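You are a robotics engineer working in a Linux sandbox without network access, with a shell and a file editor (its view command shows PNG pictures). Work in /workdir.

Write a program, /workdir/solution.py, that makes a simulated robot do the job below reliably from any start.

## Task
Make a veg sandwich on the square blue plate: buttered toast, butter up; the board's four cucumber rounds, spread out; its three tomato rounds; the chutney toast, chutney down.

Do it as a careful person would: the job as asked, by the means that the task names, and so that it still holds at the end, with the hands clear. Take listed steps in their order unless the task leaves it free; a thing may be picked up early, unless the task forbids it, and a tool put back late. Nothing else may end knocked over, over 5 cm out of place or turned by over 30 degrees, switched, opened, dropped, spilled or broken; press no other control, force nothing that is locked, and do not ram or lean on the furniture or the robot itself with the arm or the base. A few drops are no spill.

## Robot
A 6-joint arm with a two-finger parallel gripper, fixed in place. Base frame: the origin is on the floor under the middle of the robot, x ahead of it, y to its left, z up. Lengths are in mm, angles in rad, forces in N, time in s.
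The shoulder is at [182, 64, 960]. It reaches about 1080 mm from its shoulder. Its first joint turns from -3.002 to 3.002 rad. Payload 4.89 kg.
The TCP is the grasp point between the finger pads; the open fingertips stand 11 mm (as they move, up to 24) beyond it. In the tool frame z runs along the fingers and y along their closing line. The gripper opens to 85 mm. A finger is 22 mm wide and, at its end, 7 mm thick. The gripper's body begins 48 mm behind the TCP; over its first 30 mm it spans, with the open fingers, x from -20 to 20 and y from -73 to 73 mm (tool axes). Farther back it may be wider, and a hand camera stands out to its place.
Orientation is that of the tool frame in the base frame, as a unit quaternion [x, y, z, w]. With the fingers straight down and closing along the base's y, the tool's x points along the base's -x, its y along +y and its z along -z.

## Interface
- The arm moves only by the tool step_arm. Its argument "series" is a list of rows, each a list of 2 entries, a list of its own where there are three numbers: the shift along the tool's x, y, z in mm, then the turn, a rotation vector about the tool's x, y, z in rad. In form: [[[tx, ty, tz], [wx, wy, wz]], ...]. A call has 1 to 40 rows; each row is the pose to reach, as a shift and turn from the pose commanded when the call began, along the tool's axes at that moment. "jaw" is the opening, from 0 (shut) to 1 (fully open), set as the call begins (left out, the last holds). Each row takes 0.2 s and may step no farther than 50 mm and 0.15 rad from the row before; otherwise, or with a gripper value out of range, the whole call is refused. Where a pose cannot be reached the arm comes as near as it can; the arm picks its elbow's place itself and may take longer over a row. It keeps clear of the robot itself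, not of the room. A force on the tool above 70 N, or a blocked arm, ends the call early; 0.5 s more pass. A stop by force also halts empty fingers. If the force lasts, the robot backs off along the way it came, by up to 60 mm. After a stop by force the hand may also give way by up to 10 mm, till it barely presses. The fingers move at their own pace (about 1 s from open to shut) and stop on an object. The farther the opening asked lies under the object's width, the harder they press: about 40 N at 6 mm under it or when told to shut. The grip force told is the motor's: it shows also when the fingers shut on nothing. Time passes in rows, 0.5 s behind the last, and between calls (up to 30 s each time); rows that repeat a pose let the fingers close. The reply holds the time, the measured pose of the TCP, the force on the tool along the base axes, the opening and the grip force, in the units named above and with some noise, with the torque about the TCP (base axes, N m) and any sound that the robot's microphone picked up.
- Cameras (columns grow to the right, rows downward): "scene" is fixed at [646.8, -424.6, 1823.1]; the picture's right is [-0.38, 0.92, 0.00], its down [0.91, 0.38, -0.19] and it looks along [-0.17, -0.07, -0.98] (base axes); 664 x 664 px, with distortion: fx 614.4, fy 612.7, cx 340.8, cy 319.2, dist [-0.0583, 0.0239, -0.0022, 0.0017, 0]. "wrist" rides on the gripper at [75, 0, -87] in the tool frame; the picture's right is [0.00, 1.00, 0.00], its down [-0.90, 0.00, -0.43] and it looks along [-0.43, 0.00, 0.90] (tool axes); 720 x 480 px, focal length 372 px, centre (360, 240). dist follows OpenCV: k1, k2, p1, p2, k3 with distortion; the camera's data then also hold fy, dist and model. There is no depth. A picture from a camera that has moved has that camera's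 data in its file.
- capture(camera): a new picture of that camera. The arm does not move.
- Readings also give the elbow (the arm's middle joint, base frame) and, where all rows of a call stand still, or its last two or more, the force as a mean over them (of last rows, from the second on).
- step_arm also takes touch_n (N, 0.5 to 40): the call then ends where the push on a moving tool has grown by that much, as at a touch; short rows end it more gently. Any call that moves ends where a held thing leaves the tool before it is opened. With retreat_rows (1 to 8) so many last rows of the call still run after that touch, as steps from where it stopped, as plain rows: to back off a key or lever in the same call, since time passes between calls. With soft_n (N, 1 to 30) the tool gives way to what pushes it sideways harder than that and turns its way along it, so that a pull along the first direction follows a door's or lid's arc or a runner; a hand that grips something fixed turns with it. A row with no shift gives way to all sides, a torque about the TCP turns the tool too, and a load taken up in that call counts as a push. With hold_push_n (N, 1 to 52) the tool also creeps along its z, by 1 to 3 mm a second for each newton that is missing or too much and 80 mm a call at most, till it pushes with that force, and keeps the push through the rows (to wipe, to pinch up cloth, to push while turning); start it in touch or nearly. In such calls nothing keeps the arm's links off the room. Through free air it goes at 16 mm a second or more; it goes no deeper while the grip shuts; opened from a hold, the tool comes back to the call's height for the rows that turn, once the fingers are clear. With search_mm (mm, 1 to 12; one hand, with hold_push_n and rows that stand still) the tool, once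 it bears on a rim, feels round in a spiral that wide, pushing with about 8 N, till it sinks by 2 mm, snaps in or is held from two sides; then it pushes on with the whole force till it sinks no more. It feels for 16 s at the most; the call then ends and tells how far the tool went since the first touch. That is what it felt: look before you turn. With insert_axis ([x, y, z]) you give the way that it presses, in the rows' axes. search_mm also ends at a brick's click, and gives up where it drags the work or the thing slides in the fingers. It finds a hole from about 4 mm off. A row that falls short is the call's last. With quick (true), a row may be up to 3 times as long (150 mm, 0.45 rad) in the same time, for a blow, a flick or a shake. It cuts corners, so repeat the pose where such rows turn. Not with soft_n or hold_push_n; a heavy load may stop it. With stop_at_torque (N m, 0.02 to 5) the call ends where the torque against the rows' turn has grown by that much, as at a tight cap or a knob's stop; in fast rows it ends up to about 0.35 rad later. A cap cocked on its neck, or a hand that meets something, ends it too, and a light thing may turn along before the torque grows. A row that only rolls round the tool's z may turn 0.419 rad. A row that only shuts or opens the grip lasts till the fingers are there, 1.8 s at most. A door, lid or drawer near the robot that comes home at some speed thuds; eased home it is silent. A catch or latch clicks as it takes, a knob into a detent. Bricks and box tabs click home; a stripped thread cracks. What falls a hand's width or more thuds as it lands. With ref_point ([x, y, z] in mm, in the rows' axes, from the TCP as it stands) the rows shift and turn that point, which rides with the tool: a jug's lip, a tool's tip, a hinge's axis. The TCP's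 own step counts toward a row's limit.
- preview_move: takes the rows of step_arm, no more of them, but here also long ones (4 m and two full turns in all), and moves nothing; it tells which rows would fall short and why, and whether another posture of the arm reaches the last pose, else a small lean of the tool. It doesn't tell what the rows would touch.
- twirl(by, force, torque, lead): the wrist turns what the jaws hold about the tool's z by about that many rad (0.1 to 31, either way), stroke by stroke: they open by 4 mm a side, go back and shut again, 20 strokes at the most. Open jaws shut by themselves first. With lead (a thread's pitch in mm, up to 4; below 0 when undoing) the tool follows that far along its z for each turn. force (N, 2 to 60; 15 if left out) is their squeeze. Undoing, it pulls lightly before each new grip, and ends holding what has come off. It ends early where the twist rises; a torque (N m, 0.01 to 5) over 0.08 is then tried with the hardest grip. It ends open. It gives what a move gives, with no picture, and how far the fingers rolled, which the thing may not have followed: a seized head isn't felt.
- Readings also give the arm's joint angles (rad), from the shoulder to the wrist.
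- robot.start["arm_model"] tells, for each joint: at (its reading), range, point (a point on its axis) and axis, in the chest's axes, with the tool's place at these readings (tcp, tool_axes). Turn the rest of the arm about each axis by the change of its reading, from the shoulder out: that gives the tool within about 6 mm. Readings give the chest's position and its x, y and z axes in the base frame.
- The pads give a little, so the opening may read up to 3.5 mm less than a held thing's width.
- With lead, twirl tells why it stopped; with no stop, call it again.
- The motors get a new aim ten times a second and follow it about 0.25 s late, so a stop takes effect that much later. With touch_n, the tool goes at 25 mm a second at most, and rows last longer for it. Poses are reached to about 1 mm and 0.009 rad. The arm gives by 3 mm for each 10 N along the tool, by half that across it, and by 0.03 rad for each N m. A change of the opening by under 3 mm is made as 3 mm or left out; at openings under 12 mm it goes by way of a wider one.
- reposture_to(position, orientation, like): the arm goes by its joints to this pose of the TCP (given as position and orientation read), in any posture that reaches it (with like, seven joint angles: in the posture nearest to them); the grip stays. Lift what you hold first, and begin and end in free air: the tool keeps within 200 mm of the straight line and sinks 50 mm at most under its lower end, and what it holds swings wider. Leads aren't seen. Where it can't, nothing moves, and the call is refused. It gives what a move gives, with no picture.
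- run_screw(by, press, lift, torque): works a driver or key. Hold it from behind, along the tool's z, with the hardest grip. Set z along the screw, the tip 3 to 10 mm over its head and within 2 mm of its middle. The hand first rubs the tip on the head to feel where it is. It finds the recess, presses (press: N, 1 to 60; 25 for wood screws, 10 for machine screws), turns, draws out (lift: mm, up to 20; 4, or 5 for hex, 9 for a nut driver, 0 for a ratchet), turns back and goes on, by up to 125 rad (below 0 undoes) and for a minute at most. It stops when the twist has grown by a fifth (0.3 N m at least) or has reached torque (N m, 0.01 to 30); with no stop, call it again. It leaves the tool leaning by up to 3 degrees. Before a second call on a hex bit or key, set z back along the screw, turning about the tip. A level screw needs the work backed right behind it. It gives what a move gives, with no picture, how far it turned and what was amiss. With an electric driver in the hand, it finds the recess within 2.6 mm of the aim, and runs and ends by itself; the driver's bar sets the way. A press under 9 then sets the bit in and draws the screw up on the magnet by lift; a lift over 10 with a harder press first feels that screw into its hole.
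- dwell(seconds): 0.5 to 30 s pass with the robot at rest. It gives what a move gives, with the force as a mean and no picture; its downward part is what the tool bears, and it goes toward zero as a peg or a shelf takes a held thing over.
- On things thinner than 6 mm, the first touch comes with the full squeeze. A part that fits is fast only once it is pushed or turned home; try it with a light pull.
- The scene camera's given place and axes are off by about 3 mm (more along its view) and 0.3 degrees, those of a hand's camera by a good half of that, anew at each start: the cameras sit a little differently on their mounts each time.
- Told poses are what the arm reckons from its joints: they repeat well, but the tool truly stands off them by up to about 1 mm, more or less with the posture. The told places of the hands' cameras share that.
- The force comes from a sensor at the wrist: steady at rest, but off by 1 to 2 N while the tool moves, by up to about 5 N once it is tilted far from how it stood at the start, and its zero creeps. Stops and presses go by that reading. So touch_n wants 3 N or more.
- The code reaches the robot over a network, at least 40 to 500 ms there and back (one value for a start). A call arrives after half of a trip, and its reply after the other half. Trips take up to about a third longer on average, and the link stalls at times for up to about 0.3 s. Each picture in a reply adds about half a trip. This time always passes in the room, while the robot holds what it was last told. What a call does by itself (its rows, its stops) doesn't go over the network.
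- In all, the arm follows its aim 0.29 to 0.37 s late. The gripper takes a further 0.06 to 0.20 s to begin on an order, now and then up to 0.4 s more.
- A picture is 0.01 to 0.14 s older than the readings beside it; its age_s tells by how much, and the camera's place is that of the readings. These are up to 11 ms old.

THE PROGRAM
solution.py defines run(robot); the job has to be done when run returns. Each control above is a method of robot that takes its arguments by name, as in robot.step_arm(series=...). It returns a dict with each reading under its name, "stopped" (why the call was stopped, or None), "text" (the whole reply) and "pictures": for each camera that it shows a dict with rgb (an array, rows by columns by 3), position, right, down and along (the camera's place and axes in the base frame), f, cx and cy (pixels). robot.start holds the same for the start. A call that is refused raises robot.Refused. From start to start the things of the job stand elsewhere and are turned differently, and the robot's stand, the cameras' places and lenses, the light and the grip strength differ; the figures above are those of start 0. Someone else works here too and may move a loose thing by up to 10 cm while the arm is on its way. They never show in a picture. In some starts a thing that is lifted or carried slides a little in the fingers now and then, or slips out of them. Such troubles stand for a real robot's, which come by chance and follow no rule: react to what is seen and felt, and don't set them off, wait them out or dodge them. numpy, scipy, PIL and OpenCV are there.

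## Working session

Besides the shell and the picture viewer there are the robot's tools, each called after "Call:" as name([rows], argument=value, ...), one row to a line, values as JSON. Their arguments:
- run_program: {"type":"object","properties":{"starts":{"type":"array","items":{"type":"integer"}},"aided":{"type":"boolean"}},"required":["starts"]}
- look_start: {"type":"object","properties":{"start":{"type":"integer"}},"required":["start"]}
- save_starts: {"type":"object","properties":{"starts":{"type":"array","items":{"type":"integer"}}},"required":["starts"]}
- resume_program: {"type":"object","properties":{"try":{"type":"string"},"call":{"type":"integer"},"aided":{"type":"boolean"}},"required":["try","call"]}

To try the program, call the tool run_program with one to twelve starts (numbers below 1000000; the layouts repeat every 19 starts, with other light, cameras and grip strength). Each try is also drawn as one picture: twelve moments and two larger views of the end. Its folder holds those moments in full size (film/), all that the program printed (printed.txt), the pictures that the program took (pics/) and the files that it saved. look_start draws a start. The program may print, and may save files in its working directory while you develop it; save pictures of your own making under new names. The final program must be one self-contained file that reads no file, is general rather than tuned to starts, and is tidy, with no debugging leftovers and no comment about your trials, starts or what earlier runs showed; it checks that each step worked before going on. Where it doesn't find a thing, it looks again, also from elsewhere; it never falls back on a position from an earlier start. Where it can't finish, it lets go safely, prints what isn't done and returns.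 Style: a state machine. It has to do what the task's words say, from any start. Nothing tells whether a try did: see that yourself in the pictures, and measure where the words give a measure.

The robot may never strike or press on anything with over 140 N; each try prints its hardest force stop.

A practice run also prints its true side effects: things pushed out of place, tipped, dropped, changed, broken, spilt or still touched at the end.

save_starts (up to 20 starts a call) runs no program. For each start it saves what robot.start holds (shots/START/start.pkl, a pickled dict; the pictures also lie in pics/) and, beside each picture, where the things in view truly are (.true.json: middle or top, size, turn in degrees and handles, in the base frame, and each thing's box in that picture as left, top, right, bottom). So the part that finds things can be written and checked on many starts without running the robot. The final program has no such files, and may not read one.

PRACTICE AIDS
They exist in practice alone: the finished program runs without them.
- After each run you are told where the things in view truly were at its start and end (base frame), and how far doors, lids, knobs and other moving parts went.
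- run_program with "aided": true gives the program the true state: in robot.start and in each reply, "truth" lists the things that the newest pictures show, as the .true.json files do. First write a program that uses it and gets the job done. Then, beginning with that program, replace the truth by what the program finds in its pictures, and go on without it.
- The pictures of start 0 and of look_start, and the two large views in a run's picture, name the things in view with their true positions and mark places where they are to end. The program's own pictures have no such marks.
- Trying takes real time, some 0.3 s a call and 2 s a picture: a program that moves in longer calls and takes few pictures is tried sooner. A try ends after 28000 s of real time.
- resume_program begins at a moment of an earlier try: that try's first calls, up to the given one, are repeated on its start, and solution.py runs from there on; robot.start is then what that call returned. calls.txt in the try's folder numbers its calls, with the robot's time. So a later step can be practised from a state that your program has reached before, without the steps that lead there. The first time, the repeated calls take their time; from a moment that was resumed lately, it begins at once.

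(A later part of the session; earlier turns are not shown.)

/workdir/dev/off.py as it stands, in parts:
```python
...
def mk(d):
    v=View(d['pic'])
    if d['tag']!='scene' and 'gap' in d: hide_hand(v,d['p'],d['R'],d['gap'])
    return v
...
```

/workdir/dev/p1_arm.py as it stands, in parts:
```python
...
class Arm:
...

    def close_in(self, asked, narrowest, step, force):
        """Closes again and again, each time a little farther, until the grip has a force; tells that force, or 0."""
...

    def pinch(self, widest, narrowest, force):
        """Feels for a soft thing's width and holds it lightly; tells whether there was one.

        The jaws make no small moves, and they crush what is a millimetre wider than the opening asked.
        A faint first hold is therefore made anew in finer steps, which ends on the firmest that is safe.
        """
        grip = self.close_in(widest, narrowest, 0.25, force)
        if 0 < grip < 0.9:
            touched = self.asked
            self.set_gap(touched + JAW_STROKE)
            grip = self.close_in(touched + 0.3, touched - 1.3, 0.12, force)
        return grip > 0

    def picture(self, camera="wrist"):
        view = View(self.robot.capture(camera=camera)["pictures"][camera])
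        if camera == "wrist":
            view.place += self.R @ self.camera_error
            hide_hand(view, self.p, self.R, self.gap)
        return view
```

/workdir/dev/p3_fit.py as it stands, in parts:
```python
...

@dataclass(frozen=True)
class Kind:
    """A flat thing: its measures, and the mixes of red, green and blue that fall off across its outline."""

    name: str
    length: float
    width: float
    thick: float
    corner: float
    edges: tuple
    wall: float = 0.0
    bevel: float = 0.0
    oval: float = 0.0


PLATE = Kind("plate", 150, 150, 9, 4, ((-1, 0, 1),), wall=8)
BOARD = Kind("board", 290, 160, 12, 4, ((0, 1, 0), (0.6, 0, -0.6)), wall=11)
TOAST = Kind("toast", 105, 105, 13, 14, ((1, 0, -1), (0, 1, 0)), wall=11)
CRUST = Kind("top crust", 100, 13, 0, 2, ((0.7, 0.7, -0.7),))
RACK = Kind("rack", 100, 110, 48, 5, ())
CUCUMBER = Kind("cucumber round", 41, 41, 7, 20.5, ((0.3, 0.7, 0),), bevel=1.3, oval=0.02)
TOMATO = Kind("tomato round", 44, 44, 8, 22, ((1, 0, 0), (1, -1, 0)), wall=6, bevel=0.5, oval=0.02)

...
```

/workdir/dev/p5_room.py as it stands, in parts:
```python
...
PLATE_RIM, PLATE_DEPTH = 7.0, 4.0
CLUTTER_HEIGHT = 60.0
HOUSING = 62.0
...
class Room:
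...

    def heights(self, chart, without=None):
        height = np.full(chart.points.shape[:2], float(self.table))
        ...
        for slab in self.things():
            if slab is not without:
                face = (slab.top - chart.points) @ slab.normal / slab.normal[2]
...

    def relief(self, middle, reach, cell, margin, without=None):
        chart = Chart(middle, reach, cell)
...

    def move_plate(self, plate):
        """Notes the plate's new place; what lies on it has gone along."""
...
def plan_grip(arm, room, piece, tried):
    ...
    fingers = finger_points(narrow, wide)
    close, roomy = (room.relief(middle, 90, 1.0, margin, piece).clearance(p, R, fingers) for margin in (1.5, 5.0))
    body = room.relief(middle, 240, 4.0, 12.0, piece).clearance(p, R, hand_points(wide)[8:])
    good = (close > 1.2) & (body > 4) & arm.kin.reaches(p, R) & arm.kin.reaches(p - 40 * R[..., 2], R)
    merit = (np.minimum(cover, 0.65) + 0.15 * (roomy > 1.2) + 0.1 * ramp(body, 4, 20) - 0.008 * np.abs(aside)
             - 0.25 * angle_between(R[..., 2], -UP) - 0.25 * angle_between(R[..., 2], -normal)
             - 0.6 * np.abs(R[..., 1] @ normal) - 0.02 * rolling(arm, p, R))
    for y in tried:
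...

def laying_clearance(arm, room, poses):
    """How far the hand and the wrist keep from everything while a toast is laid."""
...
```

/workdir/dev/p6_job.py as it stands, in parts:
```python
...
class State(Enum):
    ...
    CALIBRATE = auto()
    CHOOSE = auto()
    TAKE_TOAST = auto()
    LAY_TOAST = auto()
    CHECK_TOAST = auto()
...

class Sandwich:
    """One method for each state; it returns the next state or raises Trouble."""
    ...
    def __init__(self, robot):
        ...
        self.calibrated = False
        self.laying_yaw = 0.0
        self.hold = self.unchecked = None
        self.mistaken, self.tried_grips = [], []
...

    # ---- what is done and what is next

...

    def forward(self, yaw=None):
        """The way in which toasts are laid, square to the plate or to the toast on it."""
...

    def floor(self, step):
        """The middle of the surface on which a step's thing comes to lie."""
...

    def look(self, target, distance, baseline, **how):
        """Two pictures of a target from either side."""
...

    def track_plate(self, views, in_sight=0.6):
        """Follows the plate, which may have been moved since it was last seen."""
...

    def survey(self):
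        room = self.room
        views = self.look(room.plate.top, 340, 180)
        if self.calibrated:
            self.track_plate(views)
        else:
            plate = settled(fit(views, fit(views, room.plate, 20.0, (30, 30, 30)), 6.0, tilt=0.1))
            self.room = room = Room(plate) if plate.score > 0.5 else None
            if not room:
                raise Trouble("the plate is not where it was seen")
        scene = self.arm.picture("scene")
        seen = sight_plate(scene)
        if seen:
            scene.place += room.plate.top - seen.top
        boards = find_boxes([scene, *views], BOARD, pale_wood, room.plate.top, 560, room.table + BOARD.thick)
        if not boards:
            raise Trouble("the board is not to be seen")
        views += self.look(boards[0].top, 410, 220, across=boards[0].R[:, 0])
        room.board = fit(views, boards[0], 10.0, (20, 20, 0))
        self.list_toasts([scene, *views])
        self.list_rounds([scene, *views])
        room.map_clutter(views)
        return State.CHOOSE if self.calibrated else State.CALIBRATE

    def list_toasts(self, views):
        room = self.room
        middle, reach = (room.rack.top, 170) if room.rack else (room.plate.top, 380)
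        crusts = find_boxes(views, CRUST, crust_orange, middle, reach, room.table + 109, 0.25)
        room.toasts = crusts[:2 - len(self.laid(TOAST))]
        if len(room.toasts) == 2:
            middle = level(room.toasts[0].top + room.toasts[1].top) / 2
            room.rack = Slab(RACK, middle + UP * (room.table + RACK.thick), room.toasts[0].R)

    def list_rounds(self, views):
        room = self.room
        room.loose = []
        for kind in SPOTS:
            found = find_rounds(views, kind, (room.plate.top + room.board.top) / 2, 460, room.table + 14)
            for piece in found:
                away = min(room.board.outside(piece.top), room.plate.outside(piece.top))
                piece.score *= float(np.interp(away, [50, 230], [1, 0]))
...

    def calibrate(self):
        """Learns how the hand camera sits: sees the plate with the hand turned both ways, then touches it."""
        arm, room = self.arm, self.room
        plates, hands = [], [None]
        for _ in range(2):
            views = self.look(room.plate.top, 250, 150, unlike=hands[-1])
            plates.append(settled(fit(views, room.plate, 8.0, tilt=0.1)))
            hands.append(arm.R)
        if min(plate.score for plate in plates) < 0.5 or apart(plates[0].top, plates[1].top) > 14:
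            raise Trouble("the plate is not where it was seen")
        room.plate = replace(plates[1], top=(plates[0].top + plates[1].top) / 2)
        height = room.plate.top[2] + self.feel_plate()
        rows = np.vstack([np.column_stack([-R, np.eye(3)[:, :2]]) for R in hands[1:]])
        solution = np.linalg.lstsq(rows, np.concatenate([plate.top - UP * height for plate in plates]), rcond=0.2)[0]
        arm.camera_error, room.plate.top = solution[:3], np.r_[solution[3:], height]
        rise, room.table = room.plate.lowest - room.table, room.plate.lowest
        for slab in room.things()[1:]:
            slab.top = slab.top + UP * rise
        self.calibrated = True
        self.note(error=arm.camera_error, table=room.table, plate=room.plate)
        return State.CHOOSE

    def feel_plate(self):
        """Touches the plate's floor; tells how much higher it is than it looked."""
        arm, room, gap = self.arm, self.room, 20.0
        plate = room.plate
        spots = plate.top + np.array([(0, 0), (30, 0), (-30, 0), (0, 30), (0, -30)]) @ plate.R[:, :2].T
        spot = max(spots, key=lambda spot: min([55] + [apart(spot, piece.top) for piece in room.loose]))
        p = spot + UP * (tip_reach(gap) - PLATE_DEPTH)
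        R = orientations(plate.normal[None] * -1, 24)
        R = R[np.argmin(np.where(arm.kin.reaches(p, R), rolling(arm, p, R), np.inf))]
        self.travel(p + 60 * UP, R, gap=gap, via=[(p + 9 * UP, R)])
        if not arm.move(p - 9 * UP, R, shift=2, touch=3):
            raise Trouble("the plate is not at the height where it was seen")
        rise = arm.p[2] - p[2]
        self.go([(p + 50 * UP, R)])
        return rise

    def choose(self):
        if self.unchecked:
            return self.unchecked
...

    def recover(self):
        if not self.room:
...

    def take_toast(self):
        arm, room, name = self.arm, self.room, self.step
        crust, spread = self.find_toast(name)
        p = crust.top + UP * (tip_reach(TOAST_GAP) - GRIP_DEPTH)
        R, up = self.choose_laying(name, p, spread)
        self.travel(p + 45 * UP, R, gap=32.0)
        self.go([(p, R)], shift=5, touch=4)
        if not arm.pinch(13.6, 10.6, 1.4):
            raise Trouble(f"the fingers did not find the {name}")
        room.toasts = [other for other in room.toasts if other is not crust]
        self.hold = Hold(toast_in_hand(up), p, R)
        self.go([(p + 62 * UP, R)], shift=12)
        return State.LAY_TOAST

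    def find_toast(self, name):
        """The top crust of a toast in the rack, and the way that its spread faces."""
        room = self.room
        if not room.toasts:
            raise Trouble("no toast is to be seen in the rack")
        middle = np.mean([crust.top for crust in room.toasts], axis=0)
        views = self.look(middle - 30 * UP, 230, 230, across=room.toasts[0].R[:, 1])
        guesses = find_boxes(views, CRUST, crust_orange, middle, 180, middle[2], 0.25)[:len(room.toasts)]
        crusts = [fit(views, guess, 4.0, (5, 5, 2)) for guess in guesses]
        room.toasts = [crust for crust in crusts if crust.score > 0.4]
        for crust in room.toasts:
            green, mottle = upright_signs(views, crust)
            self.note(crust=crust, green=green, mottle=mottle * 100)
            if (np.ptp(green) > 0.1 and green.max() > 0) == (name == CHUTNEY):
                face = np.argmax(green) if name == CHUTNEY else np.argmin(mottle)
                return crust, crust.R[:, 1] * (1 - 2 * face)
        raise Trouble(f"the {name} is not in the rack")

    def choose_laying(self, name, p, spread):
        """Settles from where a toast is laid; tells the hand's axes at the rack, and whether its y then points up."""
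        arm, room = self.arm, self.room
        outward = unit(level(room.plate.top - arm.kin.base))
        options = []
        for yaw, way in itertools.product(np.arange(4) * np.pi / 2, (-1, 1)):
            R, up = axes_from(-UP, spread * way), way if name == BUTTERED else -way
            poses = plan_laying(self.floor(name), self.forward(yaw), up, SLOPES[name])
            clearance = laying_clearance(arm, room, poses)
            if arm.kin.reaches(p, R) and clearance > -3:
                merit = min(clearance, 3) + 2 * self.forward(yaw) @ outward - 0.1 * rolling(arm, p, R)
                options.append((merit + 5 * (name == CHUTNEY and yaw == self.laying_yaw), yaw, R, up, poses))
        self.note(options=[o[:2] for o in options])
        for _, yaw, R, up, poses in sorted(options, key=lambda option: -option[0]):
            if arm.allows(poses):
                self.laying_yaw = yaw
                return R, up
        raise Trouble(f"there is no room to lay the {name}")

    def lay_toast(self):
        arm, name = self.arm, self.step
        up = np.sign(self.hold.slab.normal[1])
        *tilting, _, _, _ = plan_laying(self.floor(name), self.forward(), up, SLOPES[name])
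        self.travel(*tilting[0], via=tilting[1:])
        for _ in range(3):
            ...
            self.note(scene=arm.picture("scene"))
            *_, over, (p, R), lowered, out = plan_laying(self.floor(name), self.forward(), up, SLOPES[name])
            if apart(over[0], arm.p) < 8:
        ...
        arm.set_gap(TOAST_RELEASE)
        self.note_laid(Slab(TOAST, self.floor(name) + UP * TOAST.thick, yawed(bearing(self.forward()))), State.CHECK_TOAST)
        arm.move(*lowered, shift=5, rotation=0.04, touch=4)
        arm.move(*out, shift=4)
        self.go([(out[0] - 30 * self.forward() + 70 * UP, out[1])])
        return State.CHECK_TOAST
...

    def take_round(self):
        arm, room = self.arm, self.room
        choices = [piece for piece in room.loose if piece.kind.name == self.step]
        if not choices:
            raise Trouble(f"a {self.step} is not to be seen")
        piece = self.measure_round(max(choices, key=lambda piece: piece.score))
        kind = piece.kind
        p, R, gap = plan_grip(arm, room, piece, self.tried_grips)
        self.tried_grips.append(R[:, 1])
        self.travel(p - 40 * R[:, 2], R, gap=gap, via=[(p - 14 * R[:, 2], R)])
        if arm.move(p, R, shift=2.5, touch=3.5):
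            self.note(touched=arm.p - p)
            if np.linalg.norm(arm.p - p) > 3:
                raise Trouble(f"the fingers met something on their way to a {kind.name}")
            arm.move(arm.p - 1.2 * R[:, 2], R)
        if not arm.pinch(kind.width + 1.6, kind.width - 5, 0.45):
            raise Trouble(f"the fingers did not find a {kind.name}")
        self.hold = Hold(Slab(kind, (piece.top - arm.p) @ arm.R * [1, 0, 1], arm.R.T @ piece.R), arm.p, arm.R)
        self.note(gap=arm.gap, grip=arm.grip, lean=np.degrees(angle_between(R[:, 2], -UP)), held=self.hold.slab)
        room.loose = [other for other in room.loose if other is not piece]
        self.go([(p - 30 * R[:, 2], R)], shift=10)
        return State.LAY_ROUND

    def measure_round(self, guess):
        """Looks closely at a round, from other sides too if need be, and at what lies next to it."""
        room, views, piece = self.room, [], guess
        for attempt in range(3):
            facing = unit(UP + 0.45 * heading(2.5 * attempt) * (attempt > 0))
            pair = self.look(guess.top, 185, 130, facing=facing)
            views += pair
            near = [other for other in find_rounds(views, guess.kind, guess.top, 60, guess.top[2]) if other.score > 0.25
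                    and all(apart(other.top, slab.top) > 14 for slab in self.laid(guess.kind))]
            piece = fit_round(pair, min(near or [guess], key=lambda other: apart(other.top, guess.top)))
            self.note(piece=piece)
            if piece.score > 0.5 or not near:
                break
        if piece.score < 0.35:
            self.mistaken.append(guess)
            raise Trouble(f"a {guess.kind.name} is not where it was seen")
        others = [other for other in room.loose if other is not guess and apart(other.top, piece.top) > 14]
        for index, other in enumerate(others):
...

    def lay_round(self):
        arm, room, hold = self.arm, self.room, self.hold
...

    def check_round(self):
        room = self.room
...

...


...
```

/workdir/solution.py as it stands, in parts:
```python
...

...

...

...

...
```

View /workdir/runs/025_start55/film.png

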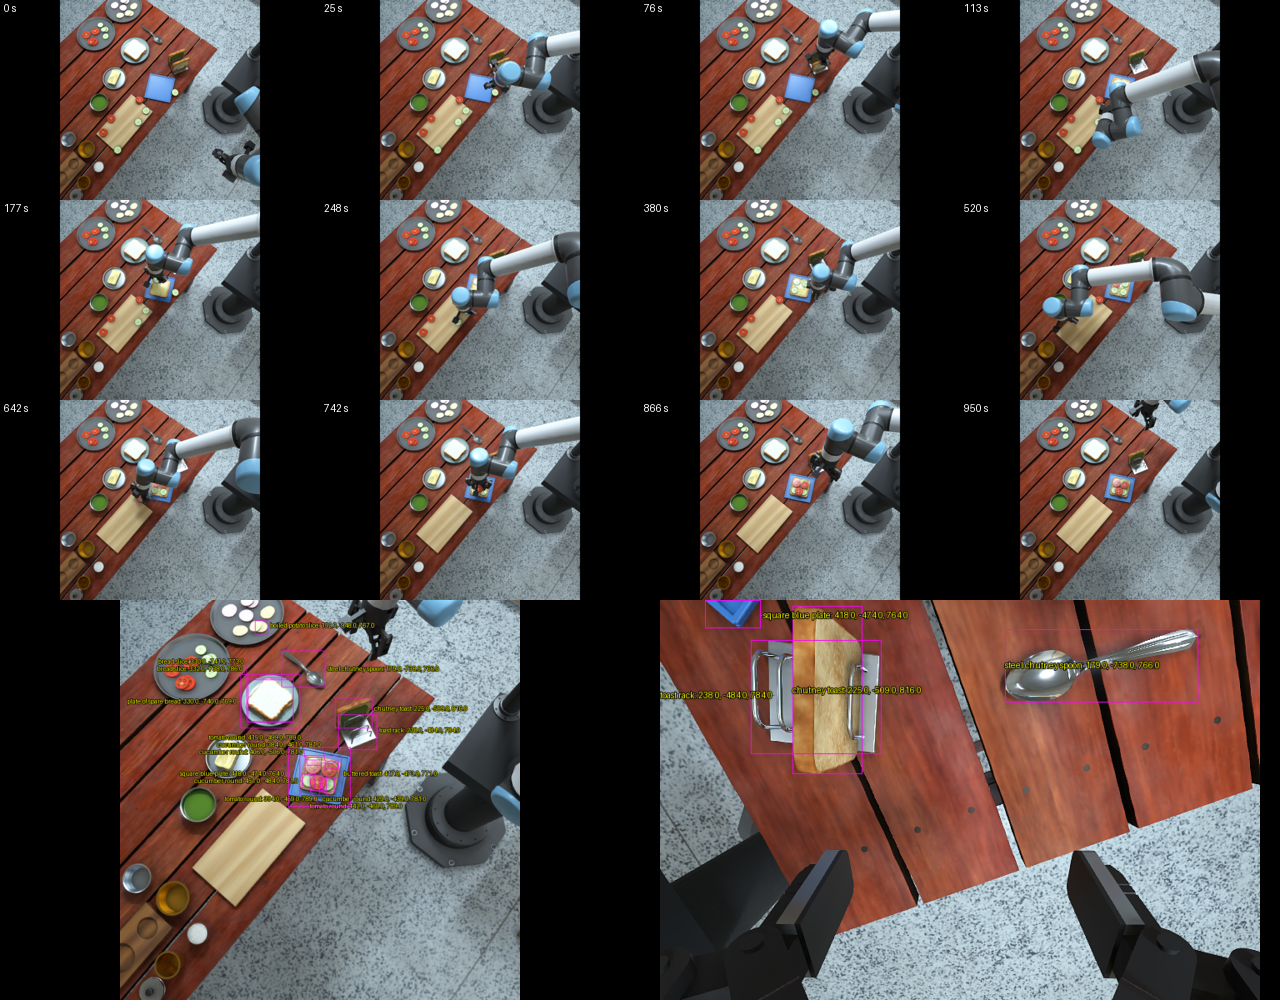

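```bash
cd /workdir && cp -r dev dev_bak_ctx4 && python3 - <<'E'
exec(open('/workdir/dev/ed.py').read())
between(1,'    def close_in(self','    def picture(self','''    def pinch(self, widest, narrowest, force):
        """Feels for a soft thing's width and holds it lightly; tells whether there was one.

        The jaws make no small moves, and they crush what is a millimetre wider than the opening asked. So they
        close again and again, each time a little farther, and past the first touch a fainter hold has to do.
        """
        asked, touched = widest, None
        while asked > narrowest:
            self.set_gap(asked)
            enough = force * (np.interp(touched - asked, [0.1, 0.4], [1, 0.7]) if touched else 1)
            gap, grip = self.feel(enough)
            if grip > enough:
                return True
            self.set_gap(asked + JAW_STROKE)
            if grip > 0.3 and not touched:
                touched, narrowest = asked, asked - 1.15
            asked = asked - 0.12 if touched else min(asked - 0.25, gap - 0.45)
        return False

''')
sub(3,'''    oval: float = 0.0
''','''    oval: float = 0.0
    squeeze: float = 0.0
''')
sub(3,'''((1, 0, -1), (0, 1, 0)), wall=11)''','''((1, 0, -1), (0, 1, 0)), wall=11, squeeze=1.0)''')
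sub(3,'''bevel=1.3, oval=0.02)''','''bevel=1.3, oval=0.02, squeeze=0.85)''')
sub(3,'''bevel=0.5, oval=0.02)''','''bevel=0.5, oval=0.02, squeeze=0.7)''')
sub(3,'''"""A flat thing: its measures, and the mixes of red, green and blue that fall off across its outline."""''','''"""A flat thing: its measures, the colour mixes that fall off across its outline, and the grip that it bears."""''')
sub(3,'RACK = Kind("rack", 100, 110, 48, 5, ())','RACK = Kind("rack", 94, 104, 48, 5, ())')

sub(5,'CLUTTER_HEIGHT = 60.0','CLUTTER_HEIGHT = 50.0')
sub(5,'def heights(self, chart, without=None):','def heights(self, chart, without=()):')
sub(5,'            if slab is not without:','            if all(slab is not other for other in without):')
sub(5,'def relief(self, middle, reach, cell, margin, without=None):','def relief(self, middle, reach, cell, margin, without=()):')
sub(5,'margin, piece).clearance','margin, [piece]).clearance')
sub(5,'12.0, piece).clearance','12.0, [piece]).clearance')
sub(5,'''    def move_plate(self''','''    def rested(self, piece):
        """A round as seen, let down onto what is under it."""
        face = np.vstack([outline(piece.kind)[0] * share for share in (1, 0.75, 0.5, 0.25)])
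        under = piece.top - piece.normal * piece.kind.thick + face @ piece.R[:, :2].T
        gap = np.min(under[:, 2] - self.relief(piece.top, 30, 1.0, 0.0, self.loose).at(under))
        return replace(piece, top=piece.top - UP * gap * (abs(gap) < 3.5))

    def move_plate(self''')
sub(5,'''    merit = (np.minimum(cover, 0.65) + 0.15 * (roomy > 1.2) + 0.1 * ramp(body, 4, 20) - 0.008 * np.abs(aside)
             - 0.25 * angle_between(R[..., 2], -UP) - 0.25 * angle_between(R[..., 2], -normal)
             - 0.6 * np.abs(R[..., 1] @ normal) - 0.02 * rolling(arm, p, R))''','''    merit = (np.minimum(cover, 0.72) + 0.15 * (roomy > 1.2) + 0.1 * ramp(body, 4, 20) - 0.015 * np.abs(aside)
             - 0.1 * angle_between(R[..., 2], -UP) - 0.45 * angle_between(R[..., 2], -normal)
             - 0.6 * np.abs(R[..., 1] @ normal) - 0.02 * rolling(arm, p, R))''')

# ---- job
sub(6,'''        self.laying_yaw = 0.0
''','''        self.approach = Approach(0.0)
''')
sub(6,'''class Sandwich:''','''@dataclass
class Approach:
    """How a toast is laid: across which side of the plate, how far askew, and how much steeper than usual."""

    side: float
    skew: float = 0.0
    steeper: float = 0.0


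class Sandwich:''')
between(6,'    def forward(self','    def floor(self','''    def forward(self, approach=None):
        """The way in which toasts are laid, square to the plate or to the toast on it."""
        base = self.room.stack[0] if self.room.stack else self.room.plate
        wish = bearing(self.room.plate.R[:, 0]) + (approach or self.approach).side
        return heading(wish + wrap(bearing(base.R[:, 0]) - wish, np.pi / 2))

    def laying(self, name, up, approach=None):
        approach = approach or self.approach
        forward = yawed(approach.skew) @ self.forward(approach)
        return plan_laying(self.floor(name), forward, up, np.add(SLOPES[name], approach.steeper))

''')
between(6,'    def choose_laying(self','    def lay_toast(self','''    def choose_laying(self, name, p, spread):
        """Settles from where a toast is laid; tells the hand's axes at the rack, and whether its y then points up."""
        arm, room = self.arm, self.room
        outward = unit(level(room.plate.top - arm.kin.base))
        reliefs = room.relief(room.plate.top, 420, 2.0, 6.0), room.rough_relief()
        options = []
        for way, *how in itertools.product((-1, 1), np.arange(4) * np.pi / 2, (0, -0.14, 0.14, -0.28, 0.28), (0, 0.1)):
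            R, up, approach = axes_from(-UP, spread * way), way if name == BUTTERED else -way, Approach(*how)
            poses = self.laying(name, up, approach)
            clearance = laying_clearance(arm, reliefs, poses)
            if arm.kin.reaches(p, R) and clearance > -3:
                merit = (min(clearance, 3) + 2 * self.forward(approach) @ outward - 0.1 * rolling(arm, p, R)
                         + 3 * (name == CHUTNEY and approach.side == self.approach.side)
                         - 60 * abs(approach.skew) - 60 * approach.steeper)
                options.append((merit, approach, R, up, poses))
        for _, approach, R, up, poses in sorted(options, key=lambda option: -option[0]):
            if arm.allows(poses):
                self.note(approach=approach, options=len(options), plain=[o[1].side for o in options if not o[1].skew and not o[1].steeper])
                self.approach = approach
                return R, up
        raise Trouble(f"there is no room to lay the {name}")

''')
between(5,'def laying_clearance(',None,'''def laying_clearance(arm, reliefs, poses):
    """How far the hand and the wrist keep from everything while a toast is laid, by a fine and a rough relief."""
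    p, R = (np.array(part) for part in zip(*poses))
    if not arm.kin.reaches(p, R).all():
        return -np.inf
    hand = np.vstack([finger_points(TOAST_RELEASE, TOAST_RELEASE)[40:70], hand_points(TOAST_RELEASE)[4:]])
    wrist = arm.kin.wrist_points(p, R)
    return min(reliefs[0].clearance(p[-2:], R[-2:], hand).min(), np.min(wrist[..., 2] - HOUSING - reliefs[1].at(wrist)))
''')
E
cat > /tmp/feas.py <<'E'
exec(open('/workdir/dev/off.py').read())
class FakeRobot:
    class Refused(Exception): pass
    def __init__(s,start): s.start=start
    def preview_move(s,**k): return {}
rng=np.random.default_rng(0)
from collections import Counter
C=Counter()
for L in range(19):
    s,T=shot(L); job=Sandwich(FakeRobot(s)); arm=job.arm
    if L!=13: arm.kin.limits[0,0]=-1.85
    pl=[t for t in T if 'blue plate' in t['name']][0]; to=[t for t in T if t['name'] in(BUTTERED,CHUTNEY)]
    c0=level(pl['centre'])+UP*769; rc=np.mean([t['centre'] for t in to],0); sg=np.sign(c0[1])
    res=[]
    for k in range(8):
        for _ in range(100):
            d=heading(rng.uniform(0,6.28))*rng.uniform(30,100)*(k>0)
            if k==0 or (apart(c0+d,rc)>140 and abs(d[0])<45 and d[1]*sg>-40): break
        room=job.room=Room(Slab(PLATE,c0+d,yawed(np.radians(pl['yaw']))))
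        room.rack=Slab(RACK,level(rc)+UP*808,yawed(np.radians(to[0]['yaw'])))
        ch=Chart(c0,700,4.0); room.clutter=(ch,((ch.points[...,1]-c0[1])*sg>140)&~room.near_known(ch),None)
        room.toasts=[]; r=''
        for name in (BUTTERED,CHUTNEY):
            t=[t for t in to if t['name']==name][0]; notes={}
            job.note=lambda **kw: notes.update(kw)
            try:
                job.choose_laying(name,level(t['centre'])+UP*873,heading(np.radians(t['yaw']+90)))
                a=job.approach; r+=f"{len(notes['plain'])}/{notes['options']}{'k' if a.skew else ''}{'s' if a.steeper else ''} "
            except Trouble: r+='NONE '
            if name==BUTTERED: room.stack=[Slab(TOAST,job.floor(name)+UP*13,room.plate.R)]
        res.append(r)
    print(L,'| '.join(res))
E
time python3 /tmp/feas.py
```

```text
0 4/39 3/36 | 5/43 3/34 | 3/31 3/26 | 2/37 3/34 | 3/40 3/32 | 5/39 3/34 | 3/38 3/29 | 3/41 3/34 
1 2/22 2/26 | 2/22 2/26 | 2/20 2/25 | 2/20 4/34 | 2/20 4/34 | 2/30 2/33 | 2/28 2/30 | 2/30 2/31 
2 4/46 6/53 | 4/43 4/41 | 4/32 4/29 | 5/46 3/40 | 4/38 4/44 | 4/40 4/41 | 4/43 4/39 | 5/54 5/60 
3 2/20 4/40 | 4/38 4/43 | 4/46 4/42 | 4/44 4/42 | 4/40 4/44 | 4/32 4/42 | 4/36 4/49 | 4/31 2/40 
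4 4/40 7/72 | 4/40 5/50 | 6/59 6/60 | 4/47 5/54 | 4/40 4/49 | 4/40 6/64 | 6/59 6/60 | 4/40 4/52 
5 4/42 4/50 | 4/42 5/50 | 5/46 3/40 | 4/42 5/46 | 4/42 5/54 | 5/46 5/44 | 5/46 5/42 | 5/46 3/42 
6 4/38 4/45 | 4/44 5/41 | 5/38 3/34 | 4/37 3/36 | 4/38 3/36 | 4/38 4/46 | 5/38 3/34 | 3/38 3/34 
7 4/40 2/28 | 4/38 2/26 | 3/28 2/21 | 5/39 0/25s | 4/37 2/26 | 4/39 2/24 | 4/39 2/31 | 4/37 2/22 
8 4/36 3/44 | 4/42 4/36 | 4/40 4/42 | 4/42 3/35 | 3/42 3/38 | 4/38 3/38 | 4/44 4/40 | 6/60 4/48 
9 6/54 6/60 | 8/68 6/61 | 4/41 4/42 | 4/60 6/62 | 4/44 4/57 | 4/48 6/54 | 4/56 6/58 | 4/44 6/52 
10 2/34 2/45 | 2/30 4/40 | 2/32 4/40 | 2/22 2/29 | 2/22 4/40 | 2/24 2/33 | 4/42 6/51 | 2/20 4/38 
11 2/27 4/44 | 4/33 4/40 | 4/24 2/36 | 4/30 2/36 | 4/32 4/38 | 2/26 2/34 | 4/30 2/34 | 2/26 2/34 
12 4/38 5/46 | 4/43 5/42 | 5/41 3/36 | 6/62 5/59 | 6/62 5/58 | 4/38 4/37 | 5/43 3/36 | 4/39 4/35 
13 4/48 4/52 | 4/36 4/40 | 4/40 4/42 | 6/58 6/58 | 4/50 4/46 | 4/38 4/44 | 8/78 6/67 | 4/38 4/40 
14 4/38 2/49 | 2/34 4/40 | 4/34 2/36 | 4/34 2/39 | 2/36 4/40 | 4/36 2/36 | 6/60 6/60 | 4/50 4/56 
15 2/28 4/47 | 4/42 4/45 | 4/32 4/39 | 5/40 4/41 | 2/27 2/36 | 5/47 4/45 | 4/37 4/43 | 5/50 5/60 
16 4/38 4/43 | 4/41 2/28 | 4/42 2/30 | 5/50 5/48 | 4/38 2/30 | 4/41 4/36 | 4/41 2/30 | 4/41 4/36 
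17 3/43 2/38 | 4/49 2/42 | 6/62 2/42 | 3/37 2/40 | 4/38 3/45 | 4/39 2/42 | 4/53 2/42 | 4/47 2/42 
18 4/40 4/50 | 6/58 6/52 | 4/47 5/48 | 4/51 5/53 | 4/38 4/32 | 4/34 4/32 | 4/65 5/59 | 4/30 2/32 
real	0m55.893s
user	0m53.882s
sys	0m2.196s
```

```bash
cd /workdir && python3 - <<'E'
exec(open('/workdir/dev/ed.py').read())
sub(5,'''PLATE_RIM, PLATE_DEPTH = 7.0, 4.0
''','''PLATE_RIM, PLATE_DEPTH = 7.0, 4.0
CRUST_HEIGHT = 109.0
''')
sub(5,'''        old = self.plate
        spin =''','''        old, plate = self.plate, replace(plate, top=plate.top + UP * (self.table - plate.lowest))
        spin =''')
sub(5,'''GRIP_DEPTH = 20.0
''','''RIM_GAP = 20.0


def plan_drag(arm, room, allowed):
    """Tool poses that draw a plate off what it rests on: at its high rim, lifted, drawn away, and set down."""
    plate, half = room.plate, PLATE.length / 2
    out = max((sign * plate.R[:, axis] for axis in (0, 1) for sign in (-1, 1)), key=lambda way: way[2])
    hinge = plate.top - out * half - plate.normal * PLATE.thick
    p = plate.top + out * (half - PLATE_RIM / 2) + plate.normal * (tip_reach(PLATE_RIM) - PLATE_DEPTH + 0.5)
    R = min((axes_from(-plate.normal, out * sign) for sign in (-1, 1)), key=lambda R: abs(arm.kin.roll(p, R)))

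    def tipped(angle, shift):
        tip = turn(np.cross(out, UP), angle)
        return hinge + shift + tip @ (p - hinge), tip @ R

    needed = PLATE.length - CUCUMBER.thick / np.tan(plate.tilt) + 10
    under = [piece for piece in room.loose if plate.outside(piece.top) < 5]
    others = room.relief(plate.top, 170, 2.0, 3.0, [plate, *under, *room.stack])
    edge = plate.top + outline(PLATE)[0] @ plate.R[:, :2].T
    for askew in (0, -0.25, 0.25, -0.5, 0.5):
        shift = heading(bearing(-out) + askew) * min(max(needed, 25) / np.cos(askew), allowed)
        poses = [(p, R), tipped(0.03, 0), tipped(0.03, shift), tipped(-plate.tilt, shift)]
        if allowed > 5 and others.at(edge + shift).max() < room.table + 1 and arm.allows(poses):
            return poses
    raise Trouble("the plate rests on something, and there is no room to draw it off")


GRIP_DEPTH = 20.0
''')
sub(6,'''    CHOOSE = auto()
''','''    CHOOSE = auto()
    FREE_PLATE = auto()
''')
between(6,'''        self.hold = self.unchecked = None''','''    # ---- what is done''','''        self.hold = self.unchecked = self.plate_home = None
        self.troubles, self.mistaken, self.tried_grips = [], [], []

    def run(self):
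        state, progress = State.FIND_PLATE, 0
        while state is not State.END:
            try:
                state = getattr(self, state.name.lower())()
            except (Trouble, self.robot.Refused) as trouble:
                self.troubles.append(str(trouble))
                state = State.RECOVER if len(self.troubles) < self.PATIENCE else State.END
            if self.done > progress:
                self.troubles, progress = [], self.done
        self.withdraw()
        if self.done < len(STEPS):
            print(f"Not done: {', '.join(STEPS[self.done:])}. The last trouble: {self.troubles[-1]}.")

''')
between(6,'''    def look(self''','''    def track_plate''','''    def look(self, target, distance, baseline, again=0, **how):
        """Two pictures of a target from either side; after each trouble, and each time again, from elsewhere."""
        again += len(self.troubles)
        facing = unit(UP + 0.4 * heading(2.4 * again) * (again > 0))
        places, R = plan_look(self.arm, self.room, target, distance, baseline, facing, **how)
        views = []
        for place in places:
            self.travel(place, R, gap=FULL_GAP)
            views.append(self.arm.picture())
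        return views

    def measure_plate(self, views):
        """The plate with its height and its tilt, as a pair of pictures shows them."""
        last = self.room.plate
        guesses = [last] + find_boxes(views, PLATE, plate_blue, last.top, 260, last.top[2])[:1]
        fits = [fit(views, fit(views, guess, 20.0, (30, 30, 30)), 6.0, tilt=0.1) for guess in guesses]
        plate = max(fits, key=lambda found: found.score)
        self.note(plate=plate)
        if plate.score < 0.5:
            raise Trouble("the plate is not where it was seen")
        return settled(plate)

''')
sub(5,'baseline, across=None, facing=UP, unlike=None):','baseline, facing, across=None, unlike=None):')
between(6,'''    def survey(self''','''    def list_rounds''','''    def survey(self):
        views = self.look(self.room.plate.top, 340, 180)
        plate = self.measure_plate(views)
        if self.calibrated:
            self.room.move_plate(plate)
        else:
            self.room = Room(plate)
        room, scene = self.room, self.arm.picture("scene")
        seen = sight_plate(scene)
        if seen:
            scene.place += room.plate.top - seen.top
        boards = find_boxes([scene, *views], BOARD, pale_wood, room.plate.top, 560, room.table + BOARD.thick)
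        if not boards:
            raise Trouble("the board is not to be seen")
        views += self.look(boards[0].top, 410, 220, across=boards[0].R[:, 0])
        room.board = fit(views, boards[0], 10.0, (20, 20, 0))
        if len(room.toasts) + len(self.laid(TOAST)) < 2:
            views += self.find_rack([scene, *views])
        self.list_rounds([scene, *views])
        room.map_clutter(views)
        return State.CHOOSE if self.calibrated else State.CALIBRATE

    def find_rack(self, views):
        """Looks for the toasts where pictures hint at a top crust, then round the plate; tells the new pictures."""
        room, tried = self.room, []
        hints = find_boxes(views, CRUST, crust_orange, room.plate.top, 330, room.table + CRUST_HEIGHT, 0.25)
        around = room.plate.top + 190 * heading(bearing(room.plate.top - room.board.top) + np.array([0, 1.3, -1.3]))
        for place in [hint.top for hint in hints[:1]] + list(around):
            if all(apart(place, other) > 90 for other in tried):
                tried.append(place)
                views = self.look(level(place) + UP * (room.table + CRUST_HEIGHT), 280, 150)
                if self.list_toasts(views, place):
                    return views
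        raise Trouble("a toast is not to be seen in the rack")

    def list_toasts(self, views, middle):
        """Notes the toasts that stand in the rack; tells whether they are all there."""
        room, wanted = self.room, 2 - len(self.laid(TOAST))
        guesses = find_boxes(views, CRUST, crust_orange, middle, 180, room.table + CRUST_HEIGHT, 0.25)
        crusts = [fit(views, guess, 4.0, (5, 5, 2)) for guess in guesses[:wanted + 1]]
        self.note(guesses=[guess.score for guess in guesses[:4]], crusts=crusts)
        room.toasts = [crust for crust in crusts if crust.score > 0.4][:wanted]
        if room.toasts:
            room.place_rack()
        return len(room.toasts) == wanted

''')
sub(5,'''    def move_plate(self''','''    def place_rack(self):
        """Notes the rack under the toasts; under a lone toast that has moved it may reach out to either side."""
        top = level(np.mean([crust.top for crust in self.toasts], axis=0)) + UP * (self.table + RACK.thick)
        if len(self.toasts) > 1:
            self.rack = Slab(RACK, top, self.toasts[0].R)
        elif not self.rack or self.rack.outside(top) > -15:
            self.rack = Slab(replace(RACK, width=RACK.width + 56), top, self.toasts[0].R)

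    def move_plate(self''')
sub(5,'(45 if slab.kind is RACK else 12)','(45 if slab is self.rack else 12)')
between(6,'''    def calibrate(self''','''    def recover(self''','''    def calibrate(self):
        """Learns how the hand camera sits: sees the plate, touches it, and sees it with the hand turned round."""
        arm, room = self.arm, self.room
        room.plate = self.measure_plate(self.look(room.plate.top, 250, 150))
        plates, hands = [room.plate], [arm.R]
        height = room.plate.top[2] + self.feel_plate()
        plates.append(self.measure_plate(self.look(room.plate.top, 250, 150, unlike=hands[0])))
        hands.append(arm.R)
        if apart(plates[0].top, plates[1].top) > 14:
            raise Trouble("the plate has been moved")
        rows = np.vstack([np.column_stack([-R, np.eye(3)[:, :2]]) for R in hands])
        solution = np.linalg.lstsq(rows, np.concatenate([plate.top - UP * height for plate in plates]), rcond=0.2)[0]
        arm.camera_error, room.plate.top = solution[:3], np.r_[solution[3:], height]
        rise, room.table = room.plate.lowest - room.table, room.plate.lowest
        for slab in room.things()[1:]:
            slab.top = slab.top + UP * rise
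        self.calibrated = True
        self.note(error=arm.camera_error, table=room.table, plate=room.plate)
        return State.CHOOSE

    def feel_plate(self):
        """Touches the plate's floor until two touches agree; tells how much higher it is than it looked."""
        arm, plate = self.arm, self.room.plate
        p = plate.top + UP * (tip_reach(RIM_GAP) - PLATE_DEPTH)
        R = orientations(-plate.normal[None], 24)
        R = R[np.argmin(np.where(arm.kin.reaches(p, R), rolling(arm, p, R), np.inf))]
        self.travel(p + 60 * UP, R, gap=RIM_GAP, via=[(p + 9 * UP, R)])
        rises = []
        while len(rises) < 2 or abs(rises[-1] - rises[-2]) > 0.8:
            if len(rises) > 4 or not arm.move(p - 9 * UP, R, shift=2, touch=3):
                raise Trouble("the plate is not at the height where it was seen")
            rises.append(arm.p[2] - p[2])
            self.go([(p + (rises[-1] + 4) * UP, R)])
        self.go([(p + 50 * UP, R)])
        return np.mean(rises[-2:])

    def choose(self):
        if self.unchecked:
            return self.unchecked
        if self.done == len(STEPS):
            return State.END
        if self.room.plate.tilt > 0.02:
            return State.FREE_PLATE
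        return State.TAKE_TOAST if self.step in SLOPES else State.TAKE_ROUND

    def free_plate(self):
        """Draws a plate that rests on a round off it, by no more than leaves it in its place."""
        arm, room = self.arm, self.room
        if self.plate_home is None:
            self.plate_home = room.plate.top
        (p, R), lifted, drawn, down = plan_drag(arm, room, 44 - apart(room.plate.top, self.plate_home))
        self.travel(p + 50 * UP, R, gap=RIM_GAP, via=[(p + 8 * UP, R)])
        if arm.move(p - 2 * UP, R, shift=2, touch=3) and arm.p[2] > p[2] + 1.5:
            raise Trouble("the fingers met something on their way to the plate's rim")
        self.go([(arm.p + 0.5 * UP, R)])
        arm.set_gap(PLATE_RIM - 3)
        self.note(gap=arm.gap, grip=arm.grip, off=arm.p - p, force=arm.force)
        if arm.grip < 5 or arm.gap > PLATE_RIM + 3:
            raise Trouble("the fingers did not find the plate's rim")
        self.go([lifted, drawn], shift=4, touch=15)
        self.note(gap=arm.gap, grip=arm.grip, force=arm.force)
        arm.move(*down, shift=2, touch=6)
        self.note(gap=arm.gap, grip=arm.grip, force=arm.force)
        arm.set_gap(RIM_GAP)
        self.go([(arm.p + 50 * UP, arm.R)])
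        room.move_plate(Slab(PLATE, room.plate.top + down[0] - p, yawed(bearing(room.plate.R[:, 0]))))
        return State.SURVEY

''')
between(6,'''    def take_toast(self''','''    def choose_laying''','''    def take_toast(self):
        arm, room, name = self.arm, self.room, self.step
        crust, spread = self.find_toast(name)
        p = crust.top + UP * (tip_reach(TOAST_GAP) - GRIP_DEPTH)
        R, up = self.choose_laying(name, p, spread)
        self.travel(p + 45 * UP, R, gap=32.0)
        self.note(above=fit([arm.picture()], crust, 4.0, (4, 4, 0), spin=0.05))
        self.go([(p, R)], shift=5, touch=4)
        self.note(at=fit([arm.picture()], crust, 4.0, (4, 4, 0), spin=0.05))
        if not arm.pinch(TOAST.thick + 0.6, TOAST.thick - 2.4, TOAST.squeeze):
            raise Trouble(f"the fingers did not find the {name}")
        room.toasts = [other for other in room.toasts if other is not crust]
        self.hold = Hold(toast_in_hand(up), p, R)
        self.go([(p + 62 * UP, R)], shift=12)
        return State.LAY_TOAST

    def find_toast(self, name):
        """The top crust of a toast in the rack, and the way that its spread faces."""
        room = self.room
        middle = np.mean([crust.top for crust in room.toasts], axis=0)
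        views = self.look(middle - 30 * UP, 230, 230, across=room.toasts[0].R[:, 1])
        self.list_toasts(views, middle)
        for crust in room.toasts:
            if min(np.ptp([0, *[(view.place - crust.top) @ crust.R[:, 1] * side for view in views]]) for side in (1,)) < 0:
                continue
            green, mottle = upright_signs(views, crust)
            self.note(crust=crust, green=green, mottle=mottle * 100)
            if (np.ptp(green) > 0.1 and green.max() > 0) == (name == CHUTNEY):
                face = np.argmax(green) if name == CHUTNEY else np.argmin(mottle)
                return crust, crust.R[:, 1] * (1 - 2 * face)
        raise Trouble(f"the {name} is not in the rack")

''')
between(6,'''        middle = np.mean([crust.top for crust in room.toasts], axis=0)
        views = self.look(middle - 30''','''            green, mottle =''','''        middle = np.mean([crust.top for crust in room.toasts], axis=0)
        views = self.look(middle - 30 * UP, 230, 230, across=room.toasts[0].R[:, 1])
        if not self.list_toasts(views, middle) or apart(np.mean([crust.top for crust in room.toasts], 0), middle) > 25:
            raise Trouble("the toasts are not where they were seen")
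        for crust in room.toasts:
''')
sub(6,'''        *tilting, _, _, _ = plan_laying(self.floor(name), self.forward(), up, SLOPES[name])
''','''        *tilting, _, _, _ = self.laying(name, up)
''')
sub(6,'''out = plan_laying(self.floor(name), self.forward(), up, SLOPES[name])''','''out = self.laying(name, up)''')
sub(6,'''yawed(bearing(self.forward()))), State.CHECK_TOAST)''','''yawed(bearing(R[:, 2]))), State.CHECK_TOAST)''')
sub(6,'''out[0] - 30 * self.forward() + 70 * UP''','''out[0] - 30 * unit(level(R[:, 2])) + 70 * UP''')
between(6,'''    def take_round(self''','''    def lay_round(self''','''    def take_round(self):
        arm, room = self.arm, self.room
        choices = [piece for piece in room.loose if piece.kind.name == self.step]
        if not choices:
            raise Trouble(f"a {self.step} is not to be seen")
        piece = self.measure_round(max(choices, key=lambda piece: piece.score + (room.plate.outside(piece.top) < 0)))
        kind = piece.kind
        for _ in range(3):
            p, R, gap = plan_grip(arm, room, piece, self.tried_grips)
            self.travel(p - 40 * R[:, 2], R, gap=gap, via=[(p - 12 * R[:, 2], R)])
            seen = fit([arm.picture()], piece, 6.0, (6, 6, 0), in_sight=0.4)
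            self.note(seen=seen, moved=seen.top - piece.top, rim=(piece.middle - p) @ R, normal=piece.normal @ R)
            if seen.score < 0.25:
                raise Trouble(f"a {kind.name} is not where it was seen")
            if apart(seen.top, piece.top) < 2.5:
                break
            piece.top = seen.top
            self.go([(p - 40 * R[:, 2], R)])
        self.tried_grips.append(R[:, 1])
        if arm.move(p, R, shift=2.5, touch=3.5):
            self.note(touched=arm.p - p)
            if np.linalg.norm(arm.p - p) > 3:
                raise Trouble(f"the fingers met something on their way to a {kind.name}")
            arm.move(arm.p - 1.2 * R[:, 2], R)
        if not arm.pinch(kind.width + 1.6, kind.width - 4.5, kind.squeeze):
            self.note(missed=fit([arm.picture()], piece, 10.0, (10, 10, 0), in_sight=0.4))
            raise Trouble(f"the fingers did not find a {kind.name}")
        self.hold = Hold(Slab(kind, (piece.top - arm.p) @ arm.R * [1, 0, 1], arm.R.T @ piece.R), arm.p, arm.R)
        self.note(gap=arm.gap, grip=arm.grip, lean=np.degrees(angle_between(R[:, 2], -UP)), held=self.hold.slab)
        room.loose = [other for other in room.loose if other is not piece]
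        self.go([(p - 30 * R[:, 2], R)], shift=10)
        return State.LAY_ROUND

    def measure_round(self, guess):
        """Looks closely at a round, from other sides too if need be, and at what lies next to it."""
        room, views, piece = self.room, [], guess
        for again in range(3):
            pair = self.look(guess.top, 185, 130, again)
            views += pair
            near = [other for other in find_rounds(views, guess.kind, guess.top, 60, guess.top[2]) if other.score > 0.25
                    and all(apart(other.top, slab.top) > 14 for slab in self.laid(guess.kind))]
            piece = fit_round(pair, min(near or [guess], key=lambda other: apart(other.top, guess.top)))
            self.note(piece=piece)
            if piece.score > 0.5 or not near:
                break
        if piece.score < 0.35:
            self.mistaken.append(guess)
            raise Trouble(f"a {guess.kind.name} is not where it was seen")
        others = [other for other in room.loose if other is not guess and apart(other.top, piece.top) > 14]
        for index, other in enumerate(others):
            if apart(other.top, piece.top) < 75:
                others[index] = max(fit_round(views, other), replace(other, score=0.35), key=lambda slab: slab.score)
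        room.board = fit(views, room.board, 4.0, (3, 3, 0), spin=0.01)
        room.loose = others + [room.rested(piece)]
        self.note(rested=room.loose[-1])
        return room.loose[-1]

''')
between(6,'''    def check_round(self''','''    def note(self''','''    def check_round(self):
        room = self.room
        views = self.look(self.floor(self.step), 230, 130)
        self.track_plate(views)
        expected = room.stack.pop()
        self.unchecked, self.tried_grips = None, []
        found = fit_round(views, expected)
        self.note(found=found, off=found.top - expected.top, flat=fit(views, expected, 5.0, (5, 5, 1.5)))
        if found.score < 0.45:
            found = fit(views, expected, 5.0, (5, 5, 1.5))
        if found.score < 0.45 or apart(found.top, expected.top) > 9 or found.tilt > 0.22:
            raise Trouble(f"a {expected.kind.name} did not come to lie where it should")
        room.stack.append(room.rested(found))
        return State.CHOOSE

''')
# dev wrapper: small data file
sub('/workdir/dev/t_main.py',"pic=rep['pictures'][k['camera']],","pic={**rep['pictures'][k['camera']],'rgb':cv2.imencode('.jpg',np.asarray(rep['pictures'][k['camera']]['rgb']),[cv2.IMWRITE_JPEG_QUALITY,96,cv2.IMWRITE_JPEG_SAMPLING_FACTOR,cv2.IMWRITE_JPEG_SAMPLING_FACTOR_444])[1]},cam_err=job_ref[0].arm.camera_error.copy(),")
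sub('/workdir/dev/t_main.py',"_LOG=[];_PICS=[]","_LOG=[];_PICS=[];job_ref=[]")
sub('/workdir/dev/t_main.py',"job=Sandwich(spy)\n","job=Sandwich(spy); job_ref.append(job)\n")
sub('/workdir/dev/t_main.py',"_LOG.append('    pinch '+' '.join(spy.trace.split()[-7:]))","_LOG.append(f'    pinch {r} '+' '.join(w.split('/')[0]+'/%.1f'%np.mean([float(x) for x in w.split('/')[1].split(',')]) for w in spy.trace.split()[-7:]))")
sub('/workdir/dev/off.py',"""    v=View(d['pic'])
    if d['tag']!='scene' and 'gap' in d: hide_hand(v,d['p'],d['R'],d['gap'])""","""    pic=dict(d['pic'])
    if np.asarray(pic['rgb']).ndim<3: pic['rgb']=cv2.imdecode(pic['rgb'],1)
    v=View(pic)
    if d.get('cam',d['tag'])!='scene' and 'gap' in d:
        v.place+=d['R']@d.get('cam_err',np.zeros(3)); hide_hand(v,d['p'],d['R'],d['gap'])""")
E
python3 -c "import cv2;print(cv2.__version__,cv2.IMWRITE_JPEG_SAMPLING_FACTOR_444)"; dev/build.sh dev/t_main.py; python3 -m pyflakes solution.py 2>&1 | head; grep -n "def recover" -A8 dev/p6_job.py
```

```text
4.12.0 1118481
1584 solution.py
python3.13: No module named pyflakes
342:    def recover(self):
343-        if not self.room:
344-            return State.FIND_PLATE
345-        self.let_go()
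346-        return State.SURVEY
347-
348-    # ---- states: the toasts
349-
350-    def take_toast(self):
```

```bash
cd /workdir && cat > dev/lint.py <<'E'
import ast,builtins,symtable,sys,re
src=open('/workdir/solution.py').read()
top=symtable.symtable(src,'s','exec'); G={s.get_name() for s in top.get_symbols() if s.is_assigned() or s.is_imported() or s.is_namespace()}|set(dir(builtins))
def walk(t):
    for s in t.get_symbols():
        if s.is_global() and s.is_referenced() and s.get_name() not in G: print('undefined',s.get_name(),'in',t.get_name())
        if t.get_type().value=='function' and s.is_local() and s.is_assigned() and not s.is_referenced() and not s.is_parameter() and s.get_name()!='_' and not any(s.get_name() in [x.get_name() for x in c.get_symbols()] for c in t.get_children()): print('unused',s.get_name(),'in',t.get_name())
    for c in t.get_children(): walk(c)
walk(top)
for n in ast.walk(ast.parse(src)):
    if isinstance(n,(ast.FunctionDef,ast.ClassDef)) and len(re.findall(r'\b'+n.name+r'\b',src,re.I))<2: print('never used',n.name)
for g in G-set(dir(builtins)):
    if len(re.findall(r'\b'+g+r'\b',src))<2: print('never used',g)
if len(sys.argv)>1:
    for i,l in enumerate(src.splitlines()):
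        if len(l)>120: print('long',i+1,len(l))
E
python3 dev/lint.py; python3 /tmp/feas.py 2>&1 | head -2 & sleep 12; kill %1 2>/dev/null; true
```

```text
unused side in hide_hand
unused starts in fit_round
unused best in find_boxes
unused soft in find_rounds
unused around in leaning
unused gap in finger_points
unused y in finger_points
unused back in finger_points
unused fingers in plan_release
unused name in check_toast
unused patch in check_toast
never used on_table
never used __getattr__
never used _time
never used optimize
```

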